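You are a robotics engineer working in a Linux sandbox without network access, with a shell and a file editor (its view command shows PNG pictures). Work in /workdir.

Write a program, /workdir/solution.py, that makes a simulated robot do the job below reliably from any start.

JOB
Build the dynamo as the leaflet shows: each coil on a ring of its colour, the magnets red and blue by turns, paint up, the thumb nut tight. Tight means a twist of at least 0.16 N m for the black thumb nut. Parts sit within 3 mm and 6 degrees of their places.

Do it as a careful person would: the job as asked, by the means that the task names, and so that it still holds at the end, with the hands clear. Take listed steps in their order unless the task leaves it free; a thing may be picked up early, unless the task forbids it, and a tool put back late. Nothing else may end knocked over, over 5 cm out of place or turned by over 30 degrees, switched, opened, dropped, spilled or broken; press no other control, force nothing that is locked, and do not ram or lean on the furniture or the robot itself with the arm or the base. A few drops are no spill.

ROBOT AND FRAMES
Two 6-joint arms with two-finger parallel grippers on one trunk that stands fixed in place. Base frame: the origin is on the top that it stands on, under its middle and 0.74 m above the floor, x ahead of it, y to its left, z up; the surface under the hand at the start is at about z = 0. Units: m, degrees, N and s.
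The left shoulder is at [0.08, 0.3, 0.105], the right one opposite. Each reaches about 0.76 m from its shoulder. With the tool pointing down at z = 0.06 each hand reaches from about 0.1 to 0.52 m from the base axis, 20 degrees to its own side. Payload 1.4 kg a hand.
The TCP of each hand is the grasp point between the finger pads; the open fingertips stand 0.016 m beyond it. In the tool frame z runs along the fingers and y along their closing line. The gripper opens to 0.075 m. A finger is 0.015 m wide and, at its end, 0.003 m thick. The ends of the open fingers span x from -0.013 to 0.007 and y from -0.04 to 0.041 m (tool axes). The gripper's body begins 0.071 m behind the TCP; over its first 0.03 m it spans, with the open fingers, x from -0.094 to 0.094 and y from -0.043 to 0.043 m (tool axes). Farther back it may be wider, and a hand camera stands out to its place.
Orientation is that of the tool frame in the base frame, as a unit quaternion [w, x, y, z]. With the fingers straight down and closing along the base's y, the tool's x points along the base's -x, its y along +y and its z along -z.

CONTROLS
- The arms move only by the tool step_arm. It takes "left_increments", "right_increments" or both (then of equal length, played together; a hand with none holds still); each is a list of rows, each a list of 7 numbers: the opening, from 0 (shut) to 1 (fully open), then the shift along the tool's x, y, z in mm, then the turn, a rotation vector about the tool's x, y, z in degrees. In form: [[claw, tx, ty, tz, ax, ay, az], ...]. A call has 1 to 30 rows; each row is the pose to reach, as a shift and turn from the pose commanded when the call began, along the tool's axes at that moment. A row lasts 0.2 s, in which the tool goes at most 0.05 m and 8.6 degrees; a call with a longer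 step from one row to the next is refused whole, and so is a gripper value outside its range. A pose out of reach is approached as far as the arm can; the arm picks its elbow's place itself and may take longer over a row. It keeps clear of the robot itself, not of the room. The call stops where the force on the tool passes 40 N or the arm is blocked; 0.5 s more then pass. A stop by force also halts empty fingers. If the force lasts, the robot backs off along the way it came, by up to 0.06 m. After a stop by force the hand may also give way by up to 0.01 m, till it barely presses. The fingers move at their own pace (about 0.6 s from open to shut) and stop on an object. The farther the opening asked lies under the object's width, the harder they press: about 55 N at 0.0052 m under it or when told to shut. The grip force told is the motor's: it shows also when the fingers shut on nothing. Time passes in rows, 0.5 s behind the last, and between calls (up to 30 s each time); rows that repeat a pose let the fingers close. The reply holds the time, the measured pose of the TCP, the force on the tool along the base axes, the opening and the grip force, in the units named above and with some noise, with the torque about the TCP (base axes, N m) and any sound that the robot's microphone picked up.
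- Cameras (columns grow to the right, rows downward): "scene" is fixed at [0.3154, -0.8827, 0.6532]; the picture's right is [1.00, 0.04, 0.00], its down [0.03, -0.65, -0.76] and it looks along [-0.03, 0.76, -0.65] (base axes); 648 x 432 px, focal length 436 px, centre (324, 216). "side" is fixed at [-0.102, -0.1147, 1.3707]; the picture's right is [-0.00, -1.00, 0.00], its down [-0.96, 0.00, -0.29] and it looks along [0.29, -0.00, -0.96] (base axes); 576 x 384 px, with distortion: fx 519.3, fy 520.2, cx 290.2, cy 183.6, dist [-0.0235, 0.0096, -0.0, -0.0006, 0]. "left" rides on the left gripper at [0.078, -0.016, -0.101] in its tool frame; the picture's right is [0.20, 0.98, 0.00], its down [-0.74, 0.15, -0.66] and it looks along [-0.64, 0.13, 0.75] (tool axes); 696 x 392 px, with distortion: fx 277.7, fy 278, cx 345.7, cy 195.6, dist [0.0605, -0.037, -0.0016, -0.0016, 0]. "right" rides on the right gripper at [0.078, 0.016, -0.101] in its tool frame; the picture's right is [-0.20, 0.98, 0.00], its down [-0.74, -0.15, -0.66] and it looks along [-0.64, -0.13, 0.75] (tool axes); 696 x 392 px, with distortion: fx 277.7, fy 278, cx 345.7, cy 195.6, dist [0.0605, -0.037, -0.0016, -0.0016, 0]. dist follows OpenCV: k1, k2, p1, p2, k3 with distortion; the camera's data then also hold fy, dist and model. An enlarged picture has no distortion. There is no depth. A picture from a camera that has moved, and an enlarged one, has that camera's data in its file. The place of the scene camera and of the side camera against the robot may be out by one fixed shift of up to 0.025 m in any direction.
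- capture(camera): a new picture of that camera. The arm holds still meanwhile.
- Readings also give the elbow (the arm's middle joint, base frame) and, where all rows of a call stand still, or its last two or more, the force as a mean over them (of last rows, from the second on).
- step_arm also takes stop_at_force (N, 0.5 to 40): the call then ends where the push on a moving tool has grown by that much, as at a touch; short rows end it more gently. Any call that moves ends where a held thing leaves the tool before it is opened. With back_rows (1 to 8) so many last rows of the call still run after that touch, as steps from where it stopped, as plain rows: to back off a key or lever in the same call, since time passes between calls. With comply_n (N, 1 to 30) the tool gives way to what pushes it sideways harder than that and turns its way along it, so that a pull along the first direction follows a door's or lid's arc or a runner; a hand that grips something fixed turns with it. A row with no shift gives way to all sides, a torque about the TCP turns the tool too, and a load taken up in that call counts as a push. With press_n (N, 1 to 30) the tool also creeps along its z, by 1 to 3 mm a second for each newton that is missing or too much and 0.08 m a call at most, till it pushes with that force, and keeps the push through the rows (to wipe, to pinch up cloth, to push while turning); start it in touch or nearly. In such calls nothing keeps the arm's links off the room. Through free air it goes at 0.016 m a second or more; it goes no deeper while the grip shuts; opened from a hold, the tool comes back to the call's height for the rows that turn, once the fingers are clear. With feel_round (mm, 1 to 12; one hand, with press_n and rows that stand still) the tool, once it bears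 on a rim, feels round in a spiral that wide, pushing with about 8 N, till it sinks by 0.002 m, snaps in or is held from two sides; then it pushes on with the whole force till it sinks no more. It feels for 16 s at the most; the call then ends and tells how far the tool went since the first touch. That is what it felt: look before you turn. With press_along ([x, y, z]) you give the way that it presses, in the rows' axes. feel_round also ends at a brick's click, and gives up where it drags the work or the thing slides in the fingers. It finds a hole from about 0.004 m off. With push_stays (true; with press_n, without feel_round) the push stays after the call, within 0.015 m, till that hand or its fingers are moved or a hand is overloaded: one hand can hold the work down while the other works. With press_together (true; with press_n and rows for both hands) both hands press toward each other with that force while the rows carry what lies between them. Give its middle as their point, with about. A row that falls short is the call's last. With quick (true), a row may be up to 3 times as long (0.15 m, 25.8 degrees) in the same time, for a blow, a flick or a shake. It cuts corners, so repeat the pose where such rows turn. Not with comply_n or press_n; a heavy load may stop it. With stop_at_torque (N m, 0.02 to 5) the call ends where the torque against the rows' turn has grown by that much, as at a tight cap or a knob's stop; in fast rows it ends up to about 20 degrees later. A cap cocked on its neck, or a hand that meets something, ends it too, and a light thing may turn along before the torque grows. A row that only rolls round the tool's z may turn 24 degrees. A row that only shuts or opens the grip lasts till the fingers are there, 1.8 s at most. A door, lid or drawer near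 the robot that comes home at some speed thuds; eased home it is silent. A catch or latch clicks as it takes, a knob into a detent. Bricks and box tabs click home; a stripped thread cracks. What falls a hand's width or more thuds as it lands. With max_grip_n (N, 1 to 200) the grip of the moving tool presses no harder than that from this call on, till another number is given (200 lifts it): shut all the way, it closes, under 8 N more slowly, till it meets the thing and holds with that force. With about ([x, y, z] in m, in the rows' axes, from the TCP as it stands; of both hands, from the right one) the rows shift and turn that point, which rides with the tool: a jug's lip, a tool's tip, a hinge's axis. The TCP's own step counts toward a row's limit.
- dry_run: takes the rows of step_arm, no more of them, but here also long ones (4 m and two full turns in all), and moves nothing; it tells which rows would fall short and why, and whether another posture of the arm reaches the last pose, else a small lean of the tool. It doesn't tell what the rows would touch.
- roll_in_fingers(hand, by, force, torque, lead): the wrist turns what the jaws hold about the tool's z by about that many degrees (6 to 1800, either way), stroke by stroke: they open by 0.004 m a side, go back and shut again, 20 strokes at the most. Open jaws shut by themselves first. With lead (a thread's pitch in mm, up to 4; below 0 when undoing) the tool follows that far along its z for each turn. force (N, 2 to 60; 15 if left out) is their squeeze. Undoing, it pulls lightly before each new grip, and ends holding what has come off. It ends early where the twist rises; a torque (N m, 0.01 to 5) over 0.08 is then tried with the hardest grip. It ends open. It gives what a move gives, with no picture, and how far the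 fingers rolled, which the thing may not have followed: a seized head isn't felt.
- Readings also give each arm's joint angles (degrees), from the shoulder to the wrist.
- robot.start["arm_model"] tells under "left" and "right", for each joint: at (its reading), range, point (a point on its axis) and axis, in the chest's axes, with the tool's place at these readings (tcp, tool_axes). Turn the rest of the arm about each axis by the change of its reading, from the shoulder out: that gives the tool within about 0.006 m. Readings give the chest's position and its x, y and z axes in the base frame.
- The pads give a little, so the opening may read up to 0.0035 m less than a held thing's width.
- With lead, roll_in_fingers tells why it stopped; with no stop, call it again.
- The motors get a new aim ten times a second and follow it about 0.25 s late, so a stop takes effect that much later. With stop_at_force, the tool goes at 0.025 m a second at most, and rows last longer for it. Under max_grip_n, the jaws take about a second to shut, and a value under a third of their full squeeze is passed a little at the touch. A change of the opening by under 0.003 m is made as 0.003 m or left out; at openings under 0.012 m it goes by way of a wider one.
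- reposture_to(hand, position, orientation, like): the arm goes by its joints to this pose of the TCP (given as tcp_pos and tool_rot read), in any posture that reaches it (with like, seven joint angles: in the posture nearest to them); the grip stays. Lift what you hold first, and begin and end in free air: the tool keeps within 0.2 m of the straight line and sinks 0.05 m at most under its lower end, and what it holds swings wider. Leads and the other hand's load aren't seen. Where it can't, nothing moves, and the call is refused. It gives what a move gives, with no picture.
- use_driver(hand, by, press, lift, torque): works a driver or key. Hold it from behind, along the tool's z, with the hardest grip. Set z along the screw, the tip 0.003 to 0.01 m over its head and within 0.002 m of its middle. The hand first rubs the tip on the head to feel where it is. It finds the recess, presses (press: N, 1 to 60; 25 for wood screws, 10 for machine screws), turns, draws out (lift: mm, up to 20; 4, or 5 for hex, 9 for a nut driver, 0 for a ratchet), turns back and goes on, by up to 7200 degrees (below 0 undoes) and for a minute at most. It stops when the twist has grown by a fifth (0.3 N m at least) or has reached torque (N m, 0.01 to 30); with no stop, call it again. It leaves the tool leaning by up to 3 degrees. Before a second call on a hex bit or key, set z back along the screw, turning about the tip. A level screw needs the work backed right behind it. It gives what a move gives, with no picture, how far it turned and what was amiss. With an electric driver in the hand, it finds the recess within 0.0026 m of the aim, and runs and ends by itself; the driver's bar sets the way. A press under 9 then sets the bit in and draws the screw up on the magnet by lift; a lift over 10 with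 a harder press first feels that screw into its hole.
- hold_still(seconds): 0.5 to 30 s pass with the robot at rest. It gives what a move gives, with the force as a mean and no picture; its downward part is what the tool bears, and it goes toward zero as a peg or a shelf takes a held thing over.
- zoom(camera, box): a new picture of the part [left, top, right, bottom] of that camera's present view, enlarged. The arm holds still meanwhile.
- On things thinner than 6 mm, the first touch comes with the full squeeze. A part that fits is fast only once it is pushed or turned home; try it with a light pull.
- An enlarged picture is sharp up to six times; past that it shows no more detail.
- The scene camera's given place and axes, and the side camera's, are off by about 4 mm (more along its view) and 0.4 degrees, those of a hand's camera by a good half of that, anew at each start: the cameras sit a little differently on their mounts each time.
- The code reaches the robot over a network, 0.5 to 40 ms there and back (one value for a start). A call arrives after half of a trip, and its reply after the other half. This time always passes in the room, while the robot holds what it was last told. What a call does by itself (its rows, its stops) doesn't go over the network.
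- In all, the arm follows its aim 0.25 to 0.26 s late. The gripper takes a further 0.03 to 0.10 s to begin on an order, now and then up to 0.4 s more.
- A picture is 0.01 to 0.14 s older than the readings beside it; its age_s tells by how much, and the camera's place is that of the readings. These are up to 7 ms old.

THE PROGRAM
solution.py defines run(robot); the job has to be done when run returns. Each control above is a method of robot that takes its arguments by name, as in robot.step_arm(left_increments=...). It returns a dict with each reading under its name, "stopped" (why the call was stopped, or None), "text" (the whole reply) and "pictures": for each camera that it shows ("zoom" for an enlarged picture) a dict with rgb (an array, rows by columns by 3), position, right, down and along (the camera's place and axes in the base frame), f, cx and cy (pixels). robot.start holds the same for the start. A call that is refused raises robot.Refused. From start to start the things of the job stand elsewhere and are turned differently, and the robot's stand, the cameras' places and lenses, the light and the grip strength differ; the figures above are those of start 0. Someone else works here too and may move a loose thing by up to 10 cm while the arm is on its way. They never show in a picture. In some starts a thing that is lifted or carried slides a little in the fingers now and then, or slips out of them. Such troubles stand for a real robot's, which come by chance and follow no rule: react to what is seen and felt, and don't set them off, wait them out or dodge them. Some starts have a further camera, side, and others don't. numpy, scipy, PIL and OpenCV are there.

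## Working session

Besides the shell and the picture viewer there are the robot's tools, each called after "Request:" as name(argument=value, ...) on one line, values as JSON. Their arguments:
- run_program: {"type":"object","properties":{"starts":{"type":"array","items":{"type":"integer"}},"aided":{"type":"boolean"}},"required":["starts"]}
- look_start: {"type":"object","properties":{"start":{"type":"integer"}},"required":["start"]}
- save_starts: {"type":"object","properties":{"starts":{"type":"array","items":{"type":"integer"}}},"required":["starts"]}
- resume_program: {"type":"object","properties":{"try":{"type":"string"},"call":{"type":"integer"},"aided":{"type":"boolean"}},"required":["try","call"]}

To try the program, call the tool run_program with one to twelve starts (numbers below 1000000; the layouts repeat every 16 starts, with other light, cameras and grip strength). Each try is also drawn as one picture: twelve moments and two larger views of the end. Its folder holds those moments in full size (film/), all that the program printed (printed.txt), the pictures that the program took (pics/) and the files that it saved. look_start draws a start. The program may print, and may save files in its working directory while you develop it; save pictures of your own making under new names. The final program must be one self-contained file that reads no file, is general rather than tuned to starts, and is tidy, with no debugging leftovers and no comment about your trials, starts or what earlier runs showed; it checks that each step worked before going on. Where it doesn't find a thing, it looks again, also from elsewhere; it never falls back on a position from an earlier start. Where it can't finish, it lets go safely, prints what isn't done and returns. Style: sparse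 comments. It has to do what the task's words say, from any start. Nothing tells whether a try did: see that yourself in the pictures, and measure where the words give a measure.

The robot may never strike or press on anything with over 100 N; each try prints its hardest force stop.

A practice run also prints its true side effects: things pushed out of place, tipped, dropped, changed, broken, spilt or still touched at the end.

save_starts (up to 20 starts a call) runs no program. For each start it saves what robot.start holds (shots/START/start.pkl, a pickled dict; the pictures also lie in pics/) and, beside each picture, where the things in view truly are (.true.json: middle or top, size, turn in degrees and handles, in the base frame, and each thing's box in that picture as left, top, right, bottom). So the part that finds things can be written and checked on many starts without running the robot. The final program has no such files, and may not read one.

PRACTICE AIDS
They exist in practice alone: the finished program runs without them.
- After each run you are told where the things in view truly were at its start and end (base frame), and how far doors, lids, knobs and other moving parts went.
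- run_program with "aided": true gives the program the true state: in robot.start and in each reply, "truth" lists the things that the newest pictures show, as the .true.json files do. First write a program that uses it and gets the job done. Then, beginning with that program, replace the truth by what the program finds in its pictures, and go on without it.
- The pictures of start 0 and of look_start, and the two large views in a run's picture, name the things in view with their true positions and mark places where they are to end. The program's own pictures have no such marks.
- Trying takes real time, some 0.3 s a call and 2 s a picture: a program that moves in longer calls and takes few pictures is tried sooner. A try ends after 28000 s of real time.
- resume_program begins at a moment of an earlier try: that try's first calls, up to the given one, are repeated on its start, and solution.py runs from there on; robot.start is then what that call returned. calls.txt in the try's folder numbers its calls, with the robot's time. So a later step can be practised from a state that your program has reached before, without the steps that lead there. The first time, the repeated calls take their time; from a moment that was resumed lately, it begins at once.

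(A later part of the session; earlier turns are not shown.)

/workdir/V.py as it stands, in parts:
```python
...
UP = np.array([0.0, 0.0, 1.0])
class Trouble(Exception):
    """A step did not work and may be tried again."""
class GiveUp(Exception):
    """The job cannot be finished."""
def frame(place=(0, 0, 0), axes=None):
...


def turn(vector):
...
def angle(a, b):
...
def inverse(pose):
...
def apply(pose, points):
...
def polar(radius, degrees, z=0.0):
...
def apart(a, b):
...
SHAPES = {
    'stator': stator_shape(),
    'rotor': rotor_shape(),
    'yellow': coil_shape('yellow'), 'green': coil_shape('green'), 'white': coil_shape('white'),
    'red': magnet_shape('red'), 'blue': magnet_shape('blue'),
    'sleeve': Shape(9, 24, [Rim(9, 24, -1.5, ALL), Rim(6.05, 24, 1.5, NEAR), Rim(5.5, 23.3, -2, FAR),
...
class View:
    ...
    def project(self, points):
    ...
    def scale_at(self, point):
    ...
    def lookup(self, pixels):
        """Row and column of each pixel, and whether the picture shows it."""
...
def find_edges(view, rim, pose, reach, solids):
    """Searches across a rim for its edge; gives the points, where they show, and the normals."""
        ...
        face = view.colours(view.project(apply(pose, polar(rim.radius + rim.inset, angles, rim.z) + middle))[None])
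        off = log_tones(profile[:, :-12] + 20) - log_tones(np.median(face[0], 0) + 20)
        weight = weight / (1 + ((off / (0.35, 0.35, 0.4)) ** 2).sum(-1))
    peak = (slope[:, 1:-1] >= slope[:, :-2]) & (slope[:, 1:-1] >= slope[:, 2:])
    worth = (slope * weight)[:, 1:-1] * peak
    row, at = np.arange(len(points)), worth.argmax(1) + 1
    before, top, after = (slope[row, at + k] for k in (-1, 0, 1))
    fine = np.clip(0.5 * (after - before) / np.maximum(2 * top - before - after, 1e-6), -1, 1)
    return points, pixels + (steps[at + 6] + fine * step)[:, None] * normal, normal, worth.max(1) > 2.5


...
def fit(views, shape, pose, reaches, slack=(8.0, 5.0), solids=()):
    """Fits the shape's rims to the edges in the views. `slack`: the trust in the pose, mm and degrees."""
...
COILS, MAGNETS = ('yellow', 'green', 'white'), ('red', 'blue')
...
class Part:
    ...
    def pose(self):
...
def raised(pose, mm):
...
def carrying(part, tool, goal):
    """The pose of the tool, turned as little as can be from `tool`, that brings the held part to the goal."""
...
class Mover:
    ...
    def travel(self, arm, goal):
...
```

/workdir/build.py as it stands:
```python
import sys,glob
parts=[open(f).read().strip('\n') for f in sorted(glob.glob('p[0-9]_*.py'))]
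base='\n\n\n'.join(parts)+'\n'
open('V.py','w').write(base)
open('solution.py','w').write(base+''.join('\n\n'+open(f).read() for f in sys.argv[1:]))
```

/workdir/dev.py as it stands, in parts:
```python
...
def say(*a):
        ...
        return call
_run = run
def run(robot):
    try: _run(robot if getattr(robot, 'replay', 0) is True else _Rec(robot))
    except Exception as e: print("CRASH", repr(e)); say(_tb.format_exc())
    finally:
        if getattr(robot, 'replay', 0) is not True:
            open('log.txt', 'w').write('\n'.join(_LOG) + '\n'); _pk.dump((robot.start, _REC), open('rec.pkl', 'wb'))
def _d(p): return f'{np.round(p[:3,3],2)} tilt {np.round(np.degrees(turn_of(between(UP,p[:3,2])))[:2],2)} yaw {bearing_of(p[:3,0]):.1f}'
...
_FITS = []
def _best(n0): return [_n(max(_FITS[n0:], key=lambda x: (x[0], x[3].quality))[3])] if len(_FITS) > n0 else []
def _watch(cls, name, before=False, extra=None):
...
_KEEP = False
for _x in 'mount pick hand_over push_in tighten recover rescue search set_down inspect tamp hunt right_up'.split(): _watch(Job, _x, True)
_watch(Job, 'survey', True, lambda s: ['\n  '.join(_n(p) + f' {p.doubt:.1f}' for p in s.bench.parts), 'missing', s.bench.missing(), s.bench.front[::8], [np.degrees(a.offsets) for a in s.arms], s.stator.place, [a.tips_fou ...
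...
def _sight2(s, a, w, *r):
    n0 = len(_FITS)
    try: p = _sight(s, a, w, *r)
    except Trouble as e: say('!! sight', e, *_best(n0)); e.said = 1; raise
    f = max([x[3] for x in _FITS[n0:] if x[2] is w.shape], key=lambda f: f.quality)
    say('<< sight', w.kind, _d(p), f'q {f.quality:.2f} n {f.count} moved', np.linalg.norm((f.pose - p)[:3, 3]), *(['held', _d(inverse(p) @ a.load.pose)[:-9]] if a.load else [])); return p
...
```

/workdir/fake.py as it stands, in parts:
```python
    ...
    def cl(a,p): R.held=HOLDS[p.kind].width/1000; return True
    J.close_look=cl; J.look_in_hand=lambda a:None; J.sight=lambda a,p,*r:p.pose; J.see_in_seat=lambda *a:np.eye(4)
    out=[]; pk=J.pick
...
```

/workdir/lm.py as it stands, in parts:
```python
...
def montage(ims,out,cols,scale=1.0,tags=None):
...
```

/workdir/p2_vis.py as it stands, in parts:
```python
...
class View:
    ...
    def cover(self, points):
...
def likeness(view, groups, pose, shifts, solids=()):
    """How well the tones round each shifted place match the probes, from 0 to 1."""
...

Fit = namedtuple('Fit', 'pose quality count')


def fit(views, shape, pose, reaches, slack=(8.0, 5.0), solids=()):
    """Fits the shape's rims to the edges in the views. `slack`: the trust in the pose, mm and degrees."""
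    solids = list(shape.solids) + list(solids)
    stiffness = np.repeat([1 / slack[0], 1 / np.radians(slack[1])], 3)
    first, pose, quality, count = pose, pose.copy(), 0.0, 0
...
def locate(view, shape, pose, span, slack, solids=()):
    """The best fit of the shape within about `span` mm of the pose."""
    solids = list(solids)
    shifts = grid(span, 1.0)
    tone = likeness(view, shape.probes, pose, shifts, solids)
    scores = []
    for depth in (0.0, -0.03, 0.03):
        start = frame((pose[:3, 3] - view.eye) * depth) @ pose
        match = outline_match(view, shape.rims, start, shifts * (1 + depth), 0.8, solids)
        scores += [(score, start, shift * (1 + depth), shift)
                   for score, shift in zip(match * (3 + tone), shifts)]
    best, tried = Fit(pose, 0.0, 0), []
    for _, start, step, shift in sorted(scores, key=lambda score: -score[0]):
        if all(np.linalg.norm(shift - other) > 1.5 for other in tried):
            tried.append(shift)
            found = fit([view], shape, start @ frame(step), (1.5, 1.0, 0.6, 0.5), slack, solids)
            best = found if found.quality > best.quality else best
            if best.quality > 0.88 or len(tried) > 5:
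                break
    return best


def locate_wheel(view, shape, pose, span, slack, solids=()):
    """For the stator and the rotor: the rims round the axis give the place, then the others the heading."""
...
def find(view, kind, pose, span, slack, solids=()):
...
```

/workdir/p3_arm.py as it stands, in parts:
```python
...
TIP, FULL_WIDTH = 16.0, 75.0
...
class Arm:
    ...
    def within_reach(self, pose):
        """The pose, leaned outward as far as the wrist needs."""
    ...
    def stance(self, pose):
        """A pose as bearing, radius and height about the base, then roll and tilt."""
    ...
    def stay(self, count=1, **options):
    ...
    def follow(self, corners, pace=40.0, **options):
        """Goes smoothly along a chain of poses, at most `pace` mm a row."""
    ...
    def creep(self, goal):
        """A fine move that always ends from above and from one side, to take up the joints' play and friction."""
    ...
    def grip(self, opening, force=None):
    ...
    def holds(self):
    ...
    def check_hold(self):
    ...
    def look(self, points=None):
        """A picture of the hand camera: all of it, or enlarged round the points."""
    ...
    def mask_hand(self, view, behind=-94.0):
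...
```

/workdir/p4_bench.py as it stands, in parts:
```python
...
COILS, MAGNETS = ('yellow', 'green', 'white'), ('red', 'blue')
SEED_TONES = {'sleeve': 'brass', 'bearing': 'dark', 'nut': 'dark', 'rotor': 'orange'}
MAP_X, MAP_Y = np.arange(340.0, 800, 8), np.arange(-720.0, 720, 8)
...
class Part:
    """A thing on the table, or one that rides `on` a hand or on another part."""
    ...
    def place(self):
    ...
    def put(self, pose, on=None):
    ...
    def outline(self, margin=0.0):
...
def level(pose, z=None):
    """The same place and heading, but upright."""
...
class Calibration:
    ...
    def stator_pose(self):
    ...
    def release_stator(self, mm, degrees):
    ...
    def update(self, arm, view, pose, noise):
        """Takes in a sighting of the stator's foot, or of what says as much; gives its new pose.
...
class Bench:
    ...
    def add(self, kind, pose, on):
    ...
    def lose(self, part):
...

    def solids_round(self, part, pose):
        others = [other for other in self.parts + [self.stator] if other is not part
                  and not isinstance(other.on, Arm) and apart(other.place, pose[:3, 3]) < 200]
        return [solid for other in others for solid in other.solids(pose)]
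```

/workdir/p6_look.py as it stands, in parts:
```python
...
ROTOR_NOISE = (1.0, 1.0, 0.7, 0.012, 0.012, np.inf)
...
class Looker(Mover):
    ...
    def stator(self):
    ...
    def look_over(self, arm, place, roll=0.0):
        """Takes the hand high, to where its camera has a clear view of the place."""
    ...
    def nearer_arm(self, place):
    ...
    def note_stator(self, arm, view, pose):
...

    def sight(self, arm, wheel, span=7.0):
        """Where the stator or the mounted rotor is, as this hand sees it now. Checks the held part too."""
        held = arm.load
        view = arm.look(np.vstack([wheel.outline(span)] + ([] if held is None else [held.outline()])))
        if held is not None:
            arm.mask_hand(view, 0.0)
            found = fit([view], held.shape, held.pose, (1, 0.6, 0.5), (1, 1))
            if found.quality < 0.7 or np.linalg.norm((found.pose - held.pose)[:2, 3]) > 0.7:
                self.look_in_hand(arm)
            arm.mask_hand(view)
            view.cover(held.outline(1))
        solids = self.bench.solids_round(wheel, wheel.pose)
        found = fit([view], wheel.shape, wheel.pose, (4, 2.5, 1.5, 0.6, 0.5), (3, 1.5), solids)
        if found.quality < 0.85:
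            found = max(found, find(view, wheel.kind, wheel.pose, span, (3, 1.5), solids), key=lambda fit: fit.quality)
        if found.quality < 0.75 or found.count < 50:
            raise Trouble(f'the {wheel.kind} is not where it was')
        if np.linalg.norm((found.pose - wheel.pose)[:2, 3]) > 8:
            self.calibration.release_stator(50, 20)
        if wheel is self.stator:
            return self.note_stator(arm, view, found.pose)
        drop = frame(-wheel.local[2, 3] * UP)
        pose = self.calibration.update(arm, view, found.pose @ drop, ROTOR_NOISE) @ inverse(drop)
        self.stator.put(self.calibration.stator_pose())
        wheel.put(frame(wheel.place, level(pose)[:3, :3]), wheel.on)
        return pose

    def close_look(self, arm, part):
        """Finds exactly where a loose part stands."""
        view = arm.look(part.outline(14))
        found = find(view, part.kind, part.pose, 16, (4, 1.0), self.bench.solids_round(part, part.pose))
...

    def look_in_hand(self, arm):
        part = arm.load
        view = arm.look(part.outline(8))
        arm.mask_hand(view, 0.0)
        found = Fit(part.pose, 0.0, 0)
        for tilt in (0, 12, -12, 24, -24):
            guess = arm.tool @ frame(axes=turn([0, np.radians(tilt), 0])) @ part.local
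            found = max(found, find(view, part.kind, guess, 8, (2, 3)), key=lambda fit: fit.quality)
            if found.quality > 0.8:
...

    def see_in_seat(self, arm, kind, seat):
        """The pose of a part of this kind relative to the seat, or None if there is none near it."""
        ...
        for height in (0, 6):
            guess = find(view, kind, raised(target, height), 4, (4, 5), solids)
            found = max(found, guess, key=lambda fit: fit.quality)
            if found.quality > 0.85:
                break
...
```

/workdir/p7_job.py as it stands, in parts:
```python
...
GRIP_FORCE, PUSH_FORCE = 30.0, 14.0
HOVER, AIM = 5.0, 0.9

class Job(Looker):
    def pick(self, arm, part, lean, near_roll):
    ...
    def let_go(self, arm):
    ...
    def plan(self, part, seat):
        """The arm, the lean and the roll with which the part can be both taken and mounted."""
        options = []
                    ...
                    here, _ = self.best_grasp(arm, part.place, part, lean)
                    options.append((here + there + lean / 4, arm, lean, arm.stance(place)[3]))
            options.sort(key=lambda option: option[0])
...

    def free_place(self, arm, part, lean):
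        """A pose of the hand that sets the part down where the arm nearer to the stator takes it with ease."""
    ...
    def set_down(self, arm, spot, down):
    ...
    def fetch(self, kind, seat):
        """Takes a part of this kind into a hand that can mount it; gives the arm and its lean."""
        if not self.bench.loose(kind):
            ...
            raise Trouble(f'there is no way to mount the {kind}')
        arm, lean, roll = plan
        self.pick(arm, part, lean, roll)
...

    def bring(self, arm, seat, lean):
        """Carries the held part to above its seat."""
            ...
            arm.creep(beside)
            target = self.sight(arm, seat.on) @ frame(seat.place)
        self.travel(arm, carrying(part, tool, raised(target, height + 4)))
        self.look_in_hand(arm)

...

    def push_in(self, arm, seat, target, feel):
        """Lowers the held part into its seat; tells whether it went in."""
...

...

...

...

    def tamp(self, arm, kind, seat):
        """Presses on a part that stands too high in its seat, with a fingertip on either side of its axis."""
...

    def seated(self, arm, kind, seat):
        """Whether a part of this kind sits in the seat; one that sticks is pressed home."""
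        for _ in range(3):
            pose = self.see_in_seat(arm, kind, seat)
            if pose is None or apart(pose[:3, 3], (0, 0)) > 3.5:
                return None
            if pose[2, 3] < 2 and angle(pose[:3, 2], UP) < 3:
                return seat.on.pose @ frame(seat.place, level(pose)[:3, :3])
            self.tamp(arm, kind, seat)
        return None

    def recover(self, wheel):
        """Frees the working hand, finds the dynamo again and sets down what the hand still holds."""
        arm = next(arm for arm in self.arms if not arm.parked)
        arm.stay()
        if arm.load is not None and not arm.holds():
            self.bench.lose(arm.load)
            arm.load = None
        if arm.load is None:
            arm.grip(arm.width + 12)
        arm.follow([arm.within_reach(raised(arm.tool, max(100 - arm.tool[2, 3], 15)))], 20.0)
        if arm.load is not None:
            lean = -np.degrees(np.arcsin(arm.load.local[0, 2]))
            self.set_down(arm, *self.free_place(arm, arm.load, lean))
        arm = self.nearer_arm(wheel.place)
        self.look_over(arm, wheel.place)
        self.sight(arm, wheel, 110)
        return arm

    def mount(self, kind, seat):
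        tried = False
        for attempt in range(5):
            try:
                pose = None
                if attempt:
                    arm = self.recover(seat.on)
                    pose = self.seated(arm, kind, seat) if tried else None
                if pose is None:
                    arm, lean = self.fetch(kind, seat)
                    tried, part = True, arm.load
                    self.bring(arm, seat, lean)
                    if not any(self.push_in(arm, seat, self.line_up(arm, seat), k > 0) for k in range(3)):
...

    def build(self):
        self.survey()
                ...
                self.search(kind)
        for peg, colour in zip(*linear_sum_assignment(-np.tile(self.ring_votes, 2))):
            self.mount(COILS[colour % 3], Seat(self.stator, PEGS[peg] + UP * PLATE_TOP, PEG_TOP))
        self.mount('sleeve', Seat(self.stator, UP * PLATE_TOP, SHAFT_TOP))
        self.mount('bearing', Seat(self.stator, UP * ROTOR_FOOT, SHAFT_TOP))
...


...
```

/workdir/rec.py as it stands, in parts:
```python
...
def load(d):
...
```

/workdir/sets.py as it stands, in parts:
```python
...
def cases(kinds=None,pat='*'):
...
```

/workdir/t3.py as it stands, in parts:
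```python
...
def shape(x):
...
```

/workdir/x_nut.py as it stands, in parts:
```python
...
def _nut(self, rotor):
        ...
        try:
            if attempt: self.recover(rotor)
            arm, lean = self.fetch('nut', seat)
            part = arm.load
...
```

```bash
cd /workdir && export OMP_NUM_THREADS=1 && python3 - <<'EOF'
from V import *; import sets,collections
np.set_printoptions(precision=2,suppress=True)
D=collections.defaultdict(list); Q=collections.defaultdict(list)
for c in sets.cases():
    k=c['kind']; view=c['view']; Q[k].append(c['q'])
    if k in COILS+MAGNETS and c['q']>.8:
        top=polar(11,np.arange(0,360,15),SHAPES[k].height)
        rows,cols,shown=view.lookup(view.project(apply(c['fit'],top)))
        if shown.any(): D[k].append(np.median(view.tones[rows,cols][shown],0)-view.wood)
for k,T in D.items(): print(k,len(T),*np.percentile(T,[0,5,50,95,100],axis=0))
for k,T in Q.items(): print(k,len(T),np.percentile(T,[0,5,25,50]))
EOF
```

```text
green 103 [-1.98  0.08 -1.43] [-1.89  0.15 -1.35] [-1.49  0.31 -0.77] [-1.01  0.38 -0.25] [-0.95  0.38 -0.16]
white 95 [-0.25 -0.41 -0.75] [-0.24 -0.41 -0.39] [-0.22 -0.37 -0.07] [-0.19 -0.3   0.27] [-0.17 -0.29  0.34]
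yellow 106 [-0.08  0.88 -0.82] [-0.01  0.99 -0.66] [ 0.03  1.3  -0.04] [0.07 1.39 0.25] [0.09 1.43 0.51]
stator 361 [0.   0.47 0.91 0.97]
green 103 [0.84 0.91 0.95 0.97]
white 95 [0.92 0.95 0.99 1.  ]
yellow 110 [0.18 0.85 0.94 0.98]
sleeve 65 [0.41 0.77 0.91 0.96]
bearing 74 [0.24 0.35 0.99 1.  ]
rotor 116 [0.29 0.31 0.47 0.75]
red 8 [0.57 0.57 0.6  0.61]
blue 6 [0.61 0.61 0.62 0.63]
nut 3 [0.95 0.96 0.96 0.97]
```

```bash
cd /workdir && export OMP_NUM_THREADS=1 && python3 - <<'EOF'
from V import *; import sets,collections
np.set_printoptions(precision=2,suppress=True)
D=collections.defaultdict(list)
for c in sets.cases(('red','blue','rotor'),'00*'):
    k=c['kind']; view=c['view']
    top=polar(8 if k!='rotor' else 35,np.arange(0,360,15),SHAPES[k].height)
    rows,cols,shown=view.lookup(view.project(apply(c['fit'],top)))
    if shown.any(): D[k].append(np.median(view.tones[rows,cols][shown],0)-view.wood)
for k,T in D.items(): print(k,len(T),*np.percentile(T,[0,5,50,95,100],axis=0))
EOF
git diff 2>/dev/null | head -1; grep -n "HUES\|dressed" p*.py
```

```text
rotor 41 [0.52 0.38 0.03] [0.55 0.42 0.07] [0.59 0.48 0.24] [0.65 0.54 0.36] [0.66 0.56 0.39]
red 8 [ 1.17 -0.28  0.03] [ 1.18 -0.28  0.03] [ 1.19 -0.27  0.14] [ 1.21 -0.24  0.25] [ 1.21 -0.24  0.29]
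blue 6 [-1.03 -1.08  0.06] [-1.03 -1.08  0.08] [-1.01 -1.07  0.18] [-1.01 -1.06  0.21] [-1.01 -1.06  0.21]
p4_bench.py:101:    return min(HUES, key=lambda name: apart(HUES[name], (a, b))) == kind
p4_bench.py:266:    def dressed(self, wheel):
```

```bash
cd /workdir && export OMP_NUM_THREADS=1 && cat > t5.py <<'EOF'
from V import *; import sets,collections,sys
np.set_printoptions(precision=2,suppress=True)
rng=np.random.default_rng(0); res=collections.defaultdict(list)
sh=SHAPES['stator']
for c in sets.cases(('stator',),sys.argv[1]):
    v=c['view']; S=c['solids']
    coils=[s for s in S if s.radius==18 and abs(s.foot-12)<4 and abs(np.hypot(s.x,s.y)-54)<4]
    if c['q']<.6: continue
    rims=list(sh.rims)
    for s in coils:
        # measure the coil as see_in_seat would
        rims+=[r._replace(x=s.x,y=s.y,z=r.z+12,rough=.3) for r in SHAPES['green'].rims[:2]]
    p=frame(c['fit'][:3,3]+rng.normal(0,1,3),turn(rng.normal(0,.006,3))@c['fit'][:3,:3])
    a=fit([v],sh,p,(4,2.5,1.5,.6,.5),(3,1.5),S); b=fit([v],sh._replace(rims=rims),p,(4,2.5,1.5,.6,.5),(3,1.5),S)
    res[len(coils)].append((a.quality,b.quality,np.linalg.norm((a.pose-b.pose)[:2,3]),angle(a.pose[:3,2],b.pose[:3,2]),a.count,b.count))
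    if b.quality<.8: print(c['tag'],len(coils),np.array(res[len(coils)][-1]))
for k,r in sorted(res.items()): print(k,len(r),*np.percentile(r,[0,50,100],axis=0))
EOF
python3 t5.py '010*'
```

```text
010_start0:126 3 [  0.87   0.77   0.01   0.01 297.   438.  ]
010_start0:225 6 [  0.93   0.79   0.01   0.07 276.   563.  ]
010_start13:127 3 [  0.93   0.8    0.01   0.02 350.   523.  ]
010_start13:160 5 [  0.3    0.31   0.22   0.8  255.   479.  ]
010_start13:195 6 [  0.97   0.79   0.01   0.11 243.   518.  ]
010_start13:306 6 [ 0.    0.75  2.08  0.23  0.   20.  ]
010_start3:117 3 [  0.95   0.76   0.     0.01 254.   420.  ]
010_start3:119 3 [  0.95   0.76   0.     0.02 262.   426.  ]
010_start3:121 3 [  0.92   0.75   0.     0.03 262.   426.  ]
010_start3:123 3 [  0.97   0.77   0.     0.02 259.   424.  ]
010_start3:127 3 [  0.89   0.74   0.     0.02 321.   482.  ]
010_start3:174 5 [  0.99   0.79   0.28   0.91 214.   418.  ]
010_start3:176 5 [  0.99   0.78   0.24   0.86 204.   415.  ]
010_start3:182 5 [  0.87   0.76   0.29   0.76 256.   451.  ]
010_start3:229 6 [  0.94   0.71   0.02   0.04 253.   505.  ]
010_start3:231 6 [  0.94   0.7    0.58   0.74 249.   511.  ]
010_start3:233 6 [  0.92   0.71   0.02   0.05 250.   504.  ]
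010_start3:237 6 [  0.9    0.72   0.04   0.07 270.   556.  ]
010_start6:41 0 [  0.8   0.8   0.    0.  279.  279. ]
010_start6:49 0 [  0.77   0.77   0.     0.   291.   291.  ]
010_start6:91 1 [  0.79   0.79   0.04   0.05 255.   316.  ]
010_start6:93 1 [  0.78   0.77   0.1    0.14 256.   317.  ]
010_start6:97 1 [  0.73   0.72   0.27   0.37 295.   356.  ]
010_start6:102 1 [  0.82   0.8    0.03   0.09 287.   314.  ]
010_start6:103 1 [  0.82   0.76   0.01   0.02 415.   455.  ]
010_start6:113 2 [  0.43   0.47   0.89   0.41 236.   259.  ]
010_start6:132 3 [  0.84   0.79   0.04   0.2  284.   470.  ]
010_start6:175 5 [  0.73   0.72   0.47   0.34 172.   331.  ]
010_start6:186 5 [  0.7    0.63   0.21   0.25 217.   361.  ]
010_start6:191 5 [  0.69   0.6    0.08   0.09 216.   359.  ]
010_start6:196 5 [  0.7    0.61   0.1    0.11 216.   360.  ]
010_start6:201 5 [  0.67   0.6    0.17   0.18 216.   360.  ]
010_start6:210 5 [  0.86   0.75   0.     0.04 275.   536.  ]
010_start6:212 5 [  0.92   0.78   0.01   0.03 272.   538.  ]
010_start6:214 5 [  0.87   0.73   0.     0.01 270.   536.  ]
010_start6:216 5 [  0.87   0.76   0.01   0.03 271.   536.  ]
010_start6:220 5 [  0.91   0.77   0.     0.04 260.   510.  ]
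010_start6:230 5 [  0.88   0.72   0.02   0.05 249.   519.  ]
010_start6:232 5 [  0.86   0.62   0.23   0.7  233.   506.  ]
010_start6:234 5 [  0.87   0.67   0.29   0.95 238.   510.  ]
010_start6:238 5 [  0.38   0.73   2.73   2.78 285.   541.  ]
0 37 [  0.77   0.77   0.     0.   268.   268.  ] [  0.96   0.96   0.     0.   287.   287.  ] [  1.   1.   0.   0. 437. 437.]
1 41 [  0.73   0.72   0.     0.   232.   232.  ] [  1.     0.92   0.     0.02 285.   317.  ] [  1.     1.     0.27   0.37 415.   455.  ]
2 30 [  0.43   0.47   0.     0.   234.   256.  ] [  0.98   0.9    0.     0.01 259.5  310.5 ] [  1.     0.99   0.89   0.41 446.   535.  ]
3 31 [  0.82   0.74   0.     0.01 212.   342.  ] [  0.98   0.82   0.01   0.02 262.   426.  ] [  1.     0.9    0.04   0.2  353.   523.  ]
4 29 [  0.83   0.8    0.     0.02 169.   330.  ] [  0.98   0.86   0.01   0.05 247.   426.  ] [  1.     0.9    0.11   0.42 335.   553.  ]
5 57 [ 0.3   0.31  0.    0.01 41.   84.  ] [  0.94   0.83   0.01   0.05 257.   482.  ] [  1.     0.93   2.73   2.78 353.   591.  ]
6 40 [ 0.    0.7   0.    0.04  0.   20.  ] [  0.95   0.83   0.01   0.09 246.   532.5 ] [  1.     0.96   2.08   1.38 306.   589.  ]
```

```bash
cd /workdir && export OMP_NUM_THREADS=1 && cat > t6.py <<'EOF'
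from V import *; import sets,sys
from lm import montage
want=sys.argv[3:]; ims=[];tags=[]
for run in sorted({w.split(':')[0] for w in want}):
  for c in sets.cases(None,run):
    if c['tag'] not in want or (len(sys.argv[2])>3 and c['kind']!=sys.argv[2]): continue
    v=c['view']; sh=SHAPES[c['kind']]; S=list(sh.solids)+c['solids']; r=fit([v],sh,c['fit'],(1,.6,.5),(3,1.5),c['solids'])
    Z=1.5; im=cv2.resize((255*(v.rgb/255)**.7).astype(np.uint8),None,fx=Z,fy=Z); sc=v.scale_at(r.pose[:3,3])
    for rim in sh.rims:
        if not rim.plain: continue
        P,px,n,clear=find_edges(v,rim,r.pose,.5,S)
        if not len(P): continue
        u=v.project(apply(r.pose,P)); m=((px-u)*n).sum(1)
        for a,b,k in zip(u,m,clear): cv2.circle(im,tuple(np.round((a+.5)*Z-.5).astype(int).tolist()),2,(0,0,255) if not k else (255,0,0) if abs(b)>.6+(.08+1.4*rim.rough)*sc else (0,255,255),-1)
    ims.append(im); tags.append(f"{c['tag']} {r.quality:.2f}")
montage(ims,'v/a.png',int(sys.argv[1]),.75,tags)
EOF
python3 t6.py 2 stator 010_start6:41 010_start6:49 010_start6:186 010_start6:175
```

```text
(no output)
```

View /workdir/v/a.png

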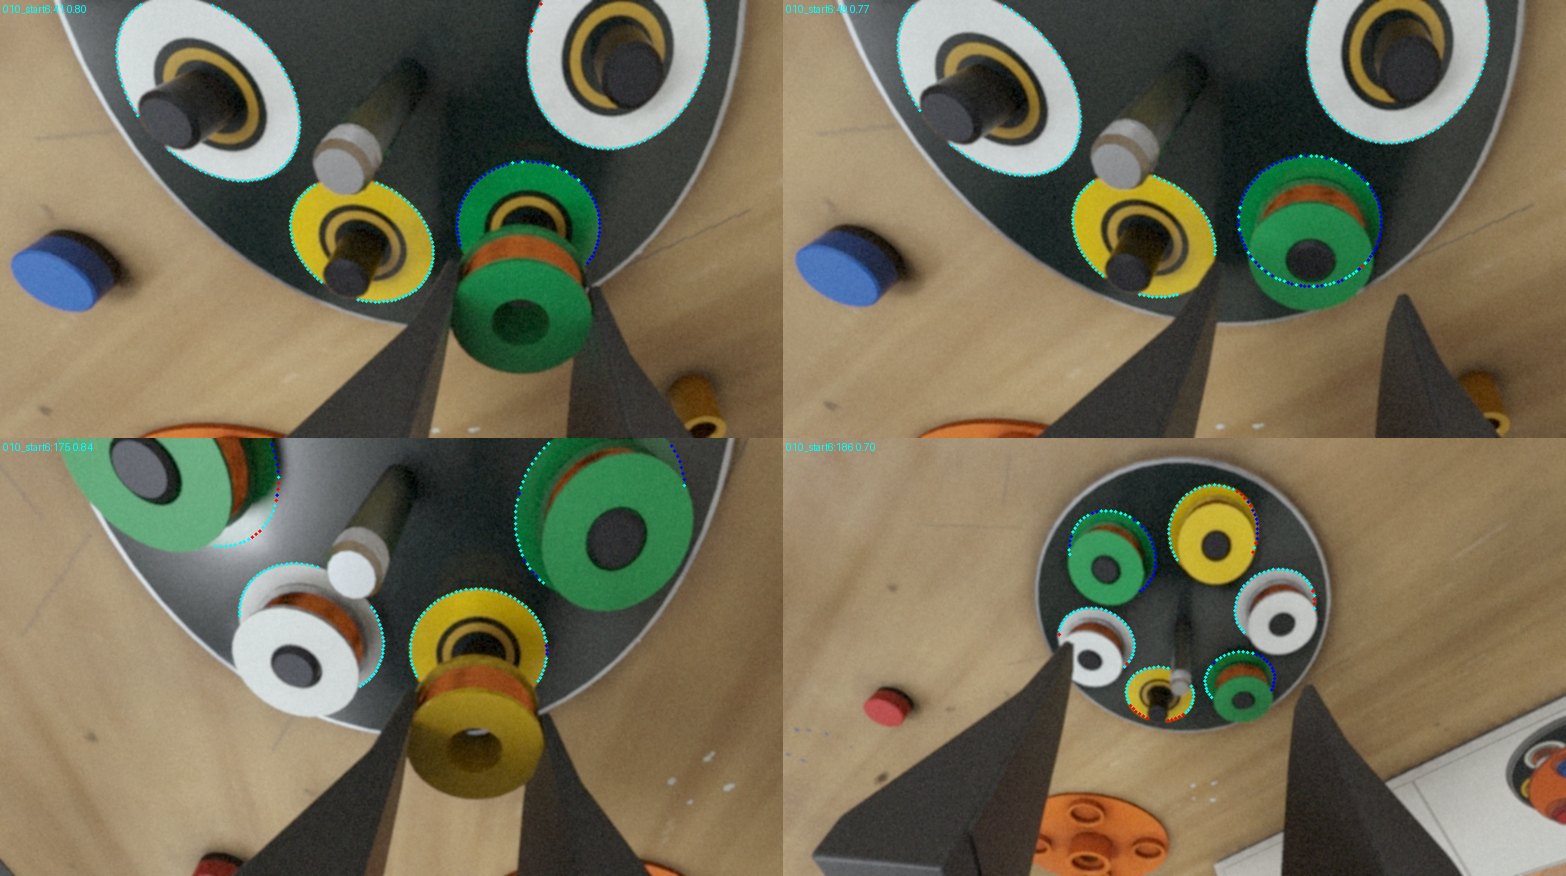

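```bash
cd /workdir && export OMP_NUM_THREADS=1 && python3 - <<'EOF'
s=open('p4_bench.py').read()
i=s.index('    def dressed'); j=s.index('    def solids_round'); s=s[:i]+s[j:]
s=s.replace("SEED_TONES =","""HUES = {'yellow': (0.03, 1.25), 'green': (-1.4, 0.3), 'white': (-0.22, -0.37), 'red': (1.2, -0.27),
        'blue': (-1.0, -1.07), 'orange': (0.6, 0.48)}
SEED_TONES =""",1)
open('p4_bench.py','w').write(s)
EOF
python3 build.py; cp V.py V0.py
sed -i 's/normal, worth.max(1) > 2.5$/normal, (top > 5) \& (worth.max(1) > 0.7)/' p2_vis.py; python3 build.py
cat > t7.py <<'EOF'
import sys,importlib,collections,numpy as np,sets
M=importlib.import_module(sys.argv[1]); np.set_printoptions(precision=2,suppress=True)
rng=np.random.default_rng(0); res=collections.defaultdict(list)
for n,c in enumerate(sets.cases()):
    k=c['kind']; v=c['view']; sh=M.SHAPES[k]
    if c['q']<.66 or (k=='stator' and n%2): continue
    a=M.fit([v],sh,c['fit'],(1.5,1,.6,.5),(3,1.5),c['solids'])
    d=M.polar(rng.uniform(5,9),rng.uniform(0,360))
    b=M.fit([v],sh,M.frame(d)@c['fit'],(1.5,1,.6,.5),(3,1.5),c['solids'])
    res['coil' if k in M.COILS else k].append((a.quality,b.quality*(np.linalg.norm((b.pose-a.pose)[:3,3])>1.5),np.linalg.norm((a.pose-c['fit'])[:3,3])))
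for k,r in res.items(): r=np.array(r); print(sys.argv[1],k,len(r),'right',np.percentile(r[:,0],[0,2,10,50]),'wrong',np.percentile(r[:,1],[50,90,100]),'shift',np.percentile(r[:,2],[50,95]))
EOF
python3 t7.py V0 > /tmp/a & python3 t7.py V; wait; cat /tmp/a
```

```text
V stator 172 right [0.   0.15 0.89 1.  ] wrong [0.22 0.33 0.4 ] shift [0.01 1.33]
V coil 306 right [0.29 0.9  0.95 0.99] wrong [0.23 0.37 0.47] shift [0.   0.05]
V sleeve 62 right [0.13 0.44 0.85 0.96] wrong [0.26 0.39 0.48] shift [0.01 0.47]
V bearing 67 right [0.21 0.58 0.99 1.  ] wrong [0.3  0.41 0.48] shift [0.01 1.13]
V rotor 63 right [0.11 0.13 0.75 0.93] wrong [0.33 0.37 0.43] shift [0.  1.1]
V nut 3 right [0.54 0.56 0.62 0.9 ] wrong [0.51 0.52 0.53] shift [0.13 5.02]
V0 stator 172 right [0.13 0.19 0.82 0.97] wrong [0.23 0.34 0.55] shift [0.   1.08]
V0 coil 306 right [0.41 0.87 0.92 0.99] wrong [0.26 0.41 0.56] shift [0.   0.04]
V0 sleeve 62 right [0.26 0.55 0.83 0.96] wrong [0.3  0.45 0.52] shift [0.01 0.45]
V0 bearing 67 right [0.23 0.61 0.99 1.  ] wrong [0.29 0.38 0.5 ] shift [0.01 1.15]
V0 rotor 63 right [0.16 0.22 0.75 0.93] wrong [0.38 0.42 0.44] shift [0.   0.56]
V0 nut 3 right [0.7  0.71 0.75 0.93] wrong [0.7  0.73 0.74] shift [0.16 4.55]
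```

```bash
cd /workdir && python3 - <<'EOF'
s=open('p6_look.py').read()
i=s.index('    def sight('); j=s.index('    def close_look')
s=s[:i]+'''    def fit_wheel(self, arm, wheel, span, covering):
        held = arm.load
        view = arm.look(np.vstack([wheel.outline(span)] + ([] if held is None else [held.outline()])))
        if held is not None:
            arm.mask_hand(view, 0.0)
            found = fit([view], held.shape, held.pose, (1, 0.6, 0.5), (1, 1))
            if found.quality < 0.7 or np.linalg.norm((found.pose - held.pose)[:2, 3]) > 0.7:
                self.look_in_hand(arm)
            arm.mask_hand(view)
            view.cover(held.outline(1))
        solids = self.bench.solids_round(wheel, wheel.pose)
        solids += [solid for part in covering for solid in part.solids(wheel.pose)]
        found = fit([view], wheel.shape, wheel.pose, (4, 2.5, 1.5, 0.6, 0.5), (3, 1.5), solids)
        if found.quality < 0.88:
            found = better(found, locate(view, wheel.shape, wheel.pose, 7, (3, 1.5), solids))
        if found.quality < 0.75:
            found = better(found, locate_wheel(view, wheel.shape, wheel.pose, span, (3, 1.5), solids))
        return view, found

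    def sight(self, arm, wheel, covering=()):
        """Where the stator or the mounted rotor is, as this hand sees it now. Checks the held part too."""
        for span in (7, 110):
            view, found = self.fit_wheel(arm, wheel, span, covering)
            if found.quality > 0.7 and found.count > 50:
                break
        else:
            raise Trouble(f'the {wheel.kind} is not where it was')
        if np.linalg.norm((found.pose - wheel.pose)[:2, 3]) > 8:
            self.calibration.release_stator(50, 20)
        if wheel is self.stator:
            return self.note_stator(arm, view, found.pose)
        drop = frame(-wheel.local[2, 3] * UP)
        pose = self.calibration.update(arm, view, found.pose @ drop, ROTOR_NOISE) @ inverse(drop)
        self.stator.put(self.calibration.stator_pose())
        wheel.put(frame(wheel.place, level(pose)[:3, :3]), wheel.on)
        return pose

    def seat_pose(self, arm, kind, seat, filled=False):
        """The seat as this hand sees it. The rotor hides its own seat, so that one is reckoned."""
        pose = seat.on.pose @ frame(seat.place)
        if kind == 'rotor':
            return pose
        return self.sight(arm, seat.on, [Part(kind, pose)] * filled) @ frame(seat.place)

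'''+s[j:]
s=s.replace('''        view = arm.look(part.outline(8))
        arm.mask_hand(view, 0.0)
''','''        view = arm.look(part.outline(8))
        if part.kind != 'rotor':
            arm.mask_hand(view, 0.0)
''')
s=s.replace("found = max(found, find(view, part.kind, guess, 8, (2, 3)), key=lambda fit: fit.quality)","found = better(found, find(view, part.kind, guess, 8, (2, 3)))")
s=s.replace('''        target = self.sight(arm, seat.on) @ frame(seat.place)
        sample''','''        target = self.seat_pose(arm, kind, seat, True)
        sample''')
s=s.replace('''            guess = find(view, kind, raised(target, height), 4, (4, 5), solids)
            found = max(found, guess, key=lambda fit: fit.quality)
''','''            found = better(found, find(view, kind, raised(target, height), 4, (4, 5), solids))
''')
open('p6_look.py','w').write(s)
s=open('p2_vis.py').read()
s=s.replace('''Fit = namedtuple('Fit', 'pose quality count')

''','''Fit = namedtuple('Fit', 'pose quality count')


def better(a, b):
    return b if b.quality > a.quality else a

''')
s=s.replace('''            found = fit([view], shape, start @ frame(step), (1.5, 1.0, 0.6, 0.5), slack, solids)
            best = found if found.quality > best.quality else best
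''','''            best = better(best, fit([view], shape, start @ frame(step), (1.5, 1.0, 0.6, 0.5), slack, solids))
''')
s=s.replace('''    tone = likeness(view, shape.probes, pose, shifts, solids)
''','''    tone = likeness(view, shape.probes, pose, shifts, solids)
    hiding = solids + list(shape.solids)
''').replace("shifts * (1 + depth), 0.8, solids)","shifts * (1 + depth), 0.8, hiding)")
open('p2_vis.py','w').write(s)

s=open('p7_job.py').read()
s=s.replace('''"""The arm, the lean and the roll with which the part can be both taken and mounted."""''','''"""The arm and the lean with which the part can be both taken and mounted, and the hand's pose at the seat."""''')
s=s.replace("options.append((here + there + lean / 4, arm, lean, arm.stance(place)[3]))","options.append((here + there + lean / 4, arm, lean, place))")
i=s.index("        arm, lean, roll = plan"); j=s.index("    def push_in")
s=s[:i]+'''        arm, lean, tool = plan
        if kind == 'rotor':
            self.rehearse(arm, seat, tool)
        self.pick(arm, part, lean, arm.stance(tool)[3])
        return arm, tool

    def rehearse(self, arm, seat, tool):
        """Sights the seat with the empty hand, from where the part will be lined up."""
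        tool = arm.within_reach(raised(tool, seat.entry - seat.place[2] + HOVER))
        arm.opening = FULL_WIDTH
        self.travel(arm, tool)
        for _ in range(2):
            arm.creep(tool)
            self.sight(arm, seat.on)

    def line_up(self, arm, seat):
        """Centres the held part just over its seat; gives the seat's pose as the hand sees it."""
        part = arm.load
        height = seat.entry - seat.place[2] + HOVER
        for count in range(8):
            target = self.seat_pose(arm, part.kind, seat)
            miss = (inverse(target) @ part.pose)[:3, 3] - UP * height
            tilt = angle(target[:3, 2], part.pose[:3, 2])
            if count and np.hypot(*miss[:2]) < AIM + 0.07 * count and tilt < 1.2 and abs(miss[2]) < 3:
                break
            goal = target @ frame(UP * height + (miss * 0.15 if count else 0))
            arm.creep(carrying(part, arm.tool, goal if tilt > 0.8 else frame(goal[:3, 3], part.pose[:3, :3])))
            arm.check_hold()
        return target

    def insert(self, arm, seat, tool):
        part = arm.load
        over = raised(seat.on.pose @ frame(seat.place), seat.entry - seat.place[2] + HOVER + 4)
        self.travel(arm, carrying(part, tool, over))
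        self.look_in_hand(arm)
        if not any(self.push_in(arm, seat, self.line_up(arm, seat), attempt > 0) for attempt in range(3)):
            raise Trouble(f'the {part.kind} does not go in')

'''+s[j:]
s=s.replace("HOVER, AIM = 5.0, 0.9","HOVER, AIM = 5.0, 0.7")
s=s.replace('''"""Takes a part of this kind into a hand that can mount it; gives the arm and its lean."""''','''"""Takes a part of this kind into a hand that can mount it; gives the arm and its pose at the seat."""''')
s=s.replace('''            target = self.sight(arm, seat.on) @ frame(seat.place)
            arm.creep(pressing''','''            target = self.seat_pose(arm, kind, seat, True)
            arm.creep(pressing''')
i=s.index("    def seated("); j=s.index("    def build(")
s=s[:i]+'''    def seated(self, arm, kind, seat):
        """The pose of the part that sits in the seat, or None. One that sticks is pressed home."""
        play = 2 if kind == 'rotor' else 1
        for _ in range(3):
            pose = self.see_in_seat(arm, kind, seat)
            if pose is None or apart(pose[:3, 3], (0, 0)) > 3.5 * play:
                return None
            if pose[2, 3] < 2 * play and angle(pose[:3, 2], UP) < 3:
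                return seat.on.pose @ frame(seat.place, level(pose)[:3, :3])
            self.tamp(arm, kind, seat)
        return None

    def free_hand(self):
        """Lifts the working hand clear, and sets down what it still holds."""
        arm = next(arm for arm in self.arms if not arm.parked)
        arm.stay()
        if arm.load is not None and not arm.holds():
            self.bench.lose(arm.load)
            arm.load = None
        if arm.load is None:
            arm.grip(arm.width + 12)
        arm.follow([arm.within_reach(raised(arm.tool, max(100 - arm.tool[2, 3], 15)))], 20.0)
        if arm.load is not None:
            lean = -np.degrees(np.arcsin(arm.load.local[0, 2]))
            self.set_down(arm, *self.free_place(arm, arm.load, lean))

    def mount(self, kind, seat):
        tried = False
        for attempt in range(5):
            try:
                pose = None
                if attempt:
                    self.free_hand()
                if tried:
                    arm = self.nearer_arm(seat.on.place)
                    self.look_over(arm, seat.on.place, 45 * (attempt % 3 - 1))
                    pose = self.seated(arm, kind, seat)
                if pose is None:
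                    arm, tool = self.fetch(kind, seat)
                    tried, part = True, arm.load
                    self.insert(arm, seat, tool)
                    self.let_go(arm)
                    self.bench.lose(part)
                    if kind == 'rotor':
                        self.look_over(arm, seat.on.place)
                    pose = self.seated(arm, kind, seat)
                if pose is not None:
                    return self.bench.add(kind, pose, seat.on)
            except Trouble as trouble:
                print(f'Trying again: {trouble}.')
        raise GiveUp(f'the {kind} could not be mounted')

'''+s[j:]
open('p7_job.py','w').write(s)

s=open('x_nut.py').read()
s=s.replace("if attempt: self.recover(rotor)","if attempt: self.free_hand()").replace("arm, lean = self.fetch('nut', seat)","arm, tool = self.fetch('nut', seat)").replace("self.bring(arm, seat, lean)","self.travel(arm, carrying(part, tool, raised(rotor.pose @ frame(seat.place), 18))); self.look_in_hand(arm)")
s=s.replace("    for peg, colour in zip(*linear_sum_assignment(-np.tile(self.ring_votes, 2))):\n","    for peg, colour in zip(*linear_sum_assignment(-np.tile(self.ring_votes, 2))):\n        if peg % 3: continue\n")
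open('x_nut.py','w').write(s)
s=open('dev.py').read()
s=s.replace("recover rescue","free_hand rescue").replace("_run = run\n","_run = run\n_print = print\ndef print(*a): say('PRINT', *a); _P.append(' '.join(map(str, a)).replace('Trying again: the ', '')[:28])\n_P = []\n").replace('print("CRASH", repr(e))','_print("CRASH", repr(e))').replace("    finally:\n","    finally:\n        _print('|'.join(_P))\n")
s=s.replace("f = max([x[3] for x in _FITS[n0:] if x[2] is w.shape], key=lambda f: f.quality)","f = max([x[3] for x in _FITS[n0:] if x[2] is w.shape], key=lambda f: f.quality)")
s=s.replace("key=lambda x: (x[0], x[3].quality))[3])]","key=lambda x: (x[0], len(x[2].rims), x[3].quality))[3])]")
open('dev.py','w').write(s)
s=open('fake.py').read()
s=s.replace("J.sight=lambda a,p,*r:p.pose","J.sight=lambda a,p,*r:p.pose")
open('fake.py','w').write(s)
EOF
python3 build.py dev.py x_nut.py; OMP_NUM_THREADS=1 python3 fake.py 0 5
```

```text
0 (303.0, -110.0) 3s sim 232s gre:r0 whi:r0 yel:r0 gre:l0 whi:l16 yel:r0 sle:l16 bea:r0 rot:r0 bea:l0 bea:r0 red:r0 blu:r0 red:r0 blu:r0
5 (303.0, 90.0) 3s sim 224s gre:l0 whi:l0 yel:l0 gre:l0 whi:l0 yel:l0 sle:l0 bea:l0 rot:r16 bea:l0 red:l0 blu:l0 red:l0 blu:r0
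```

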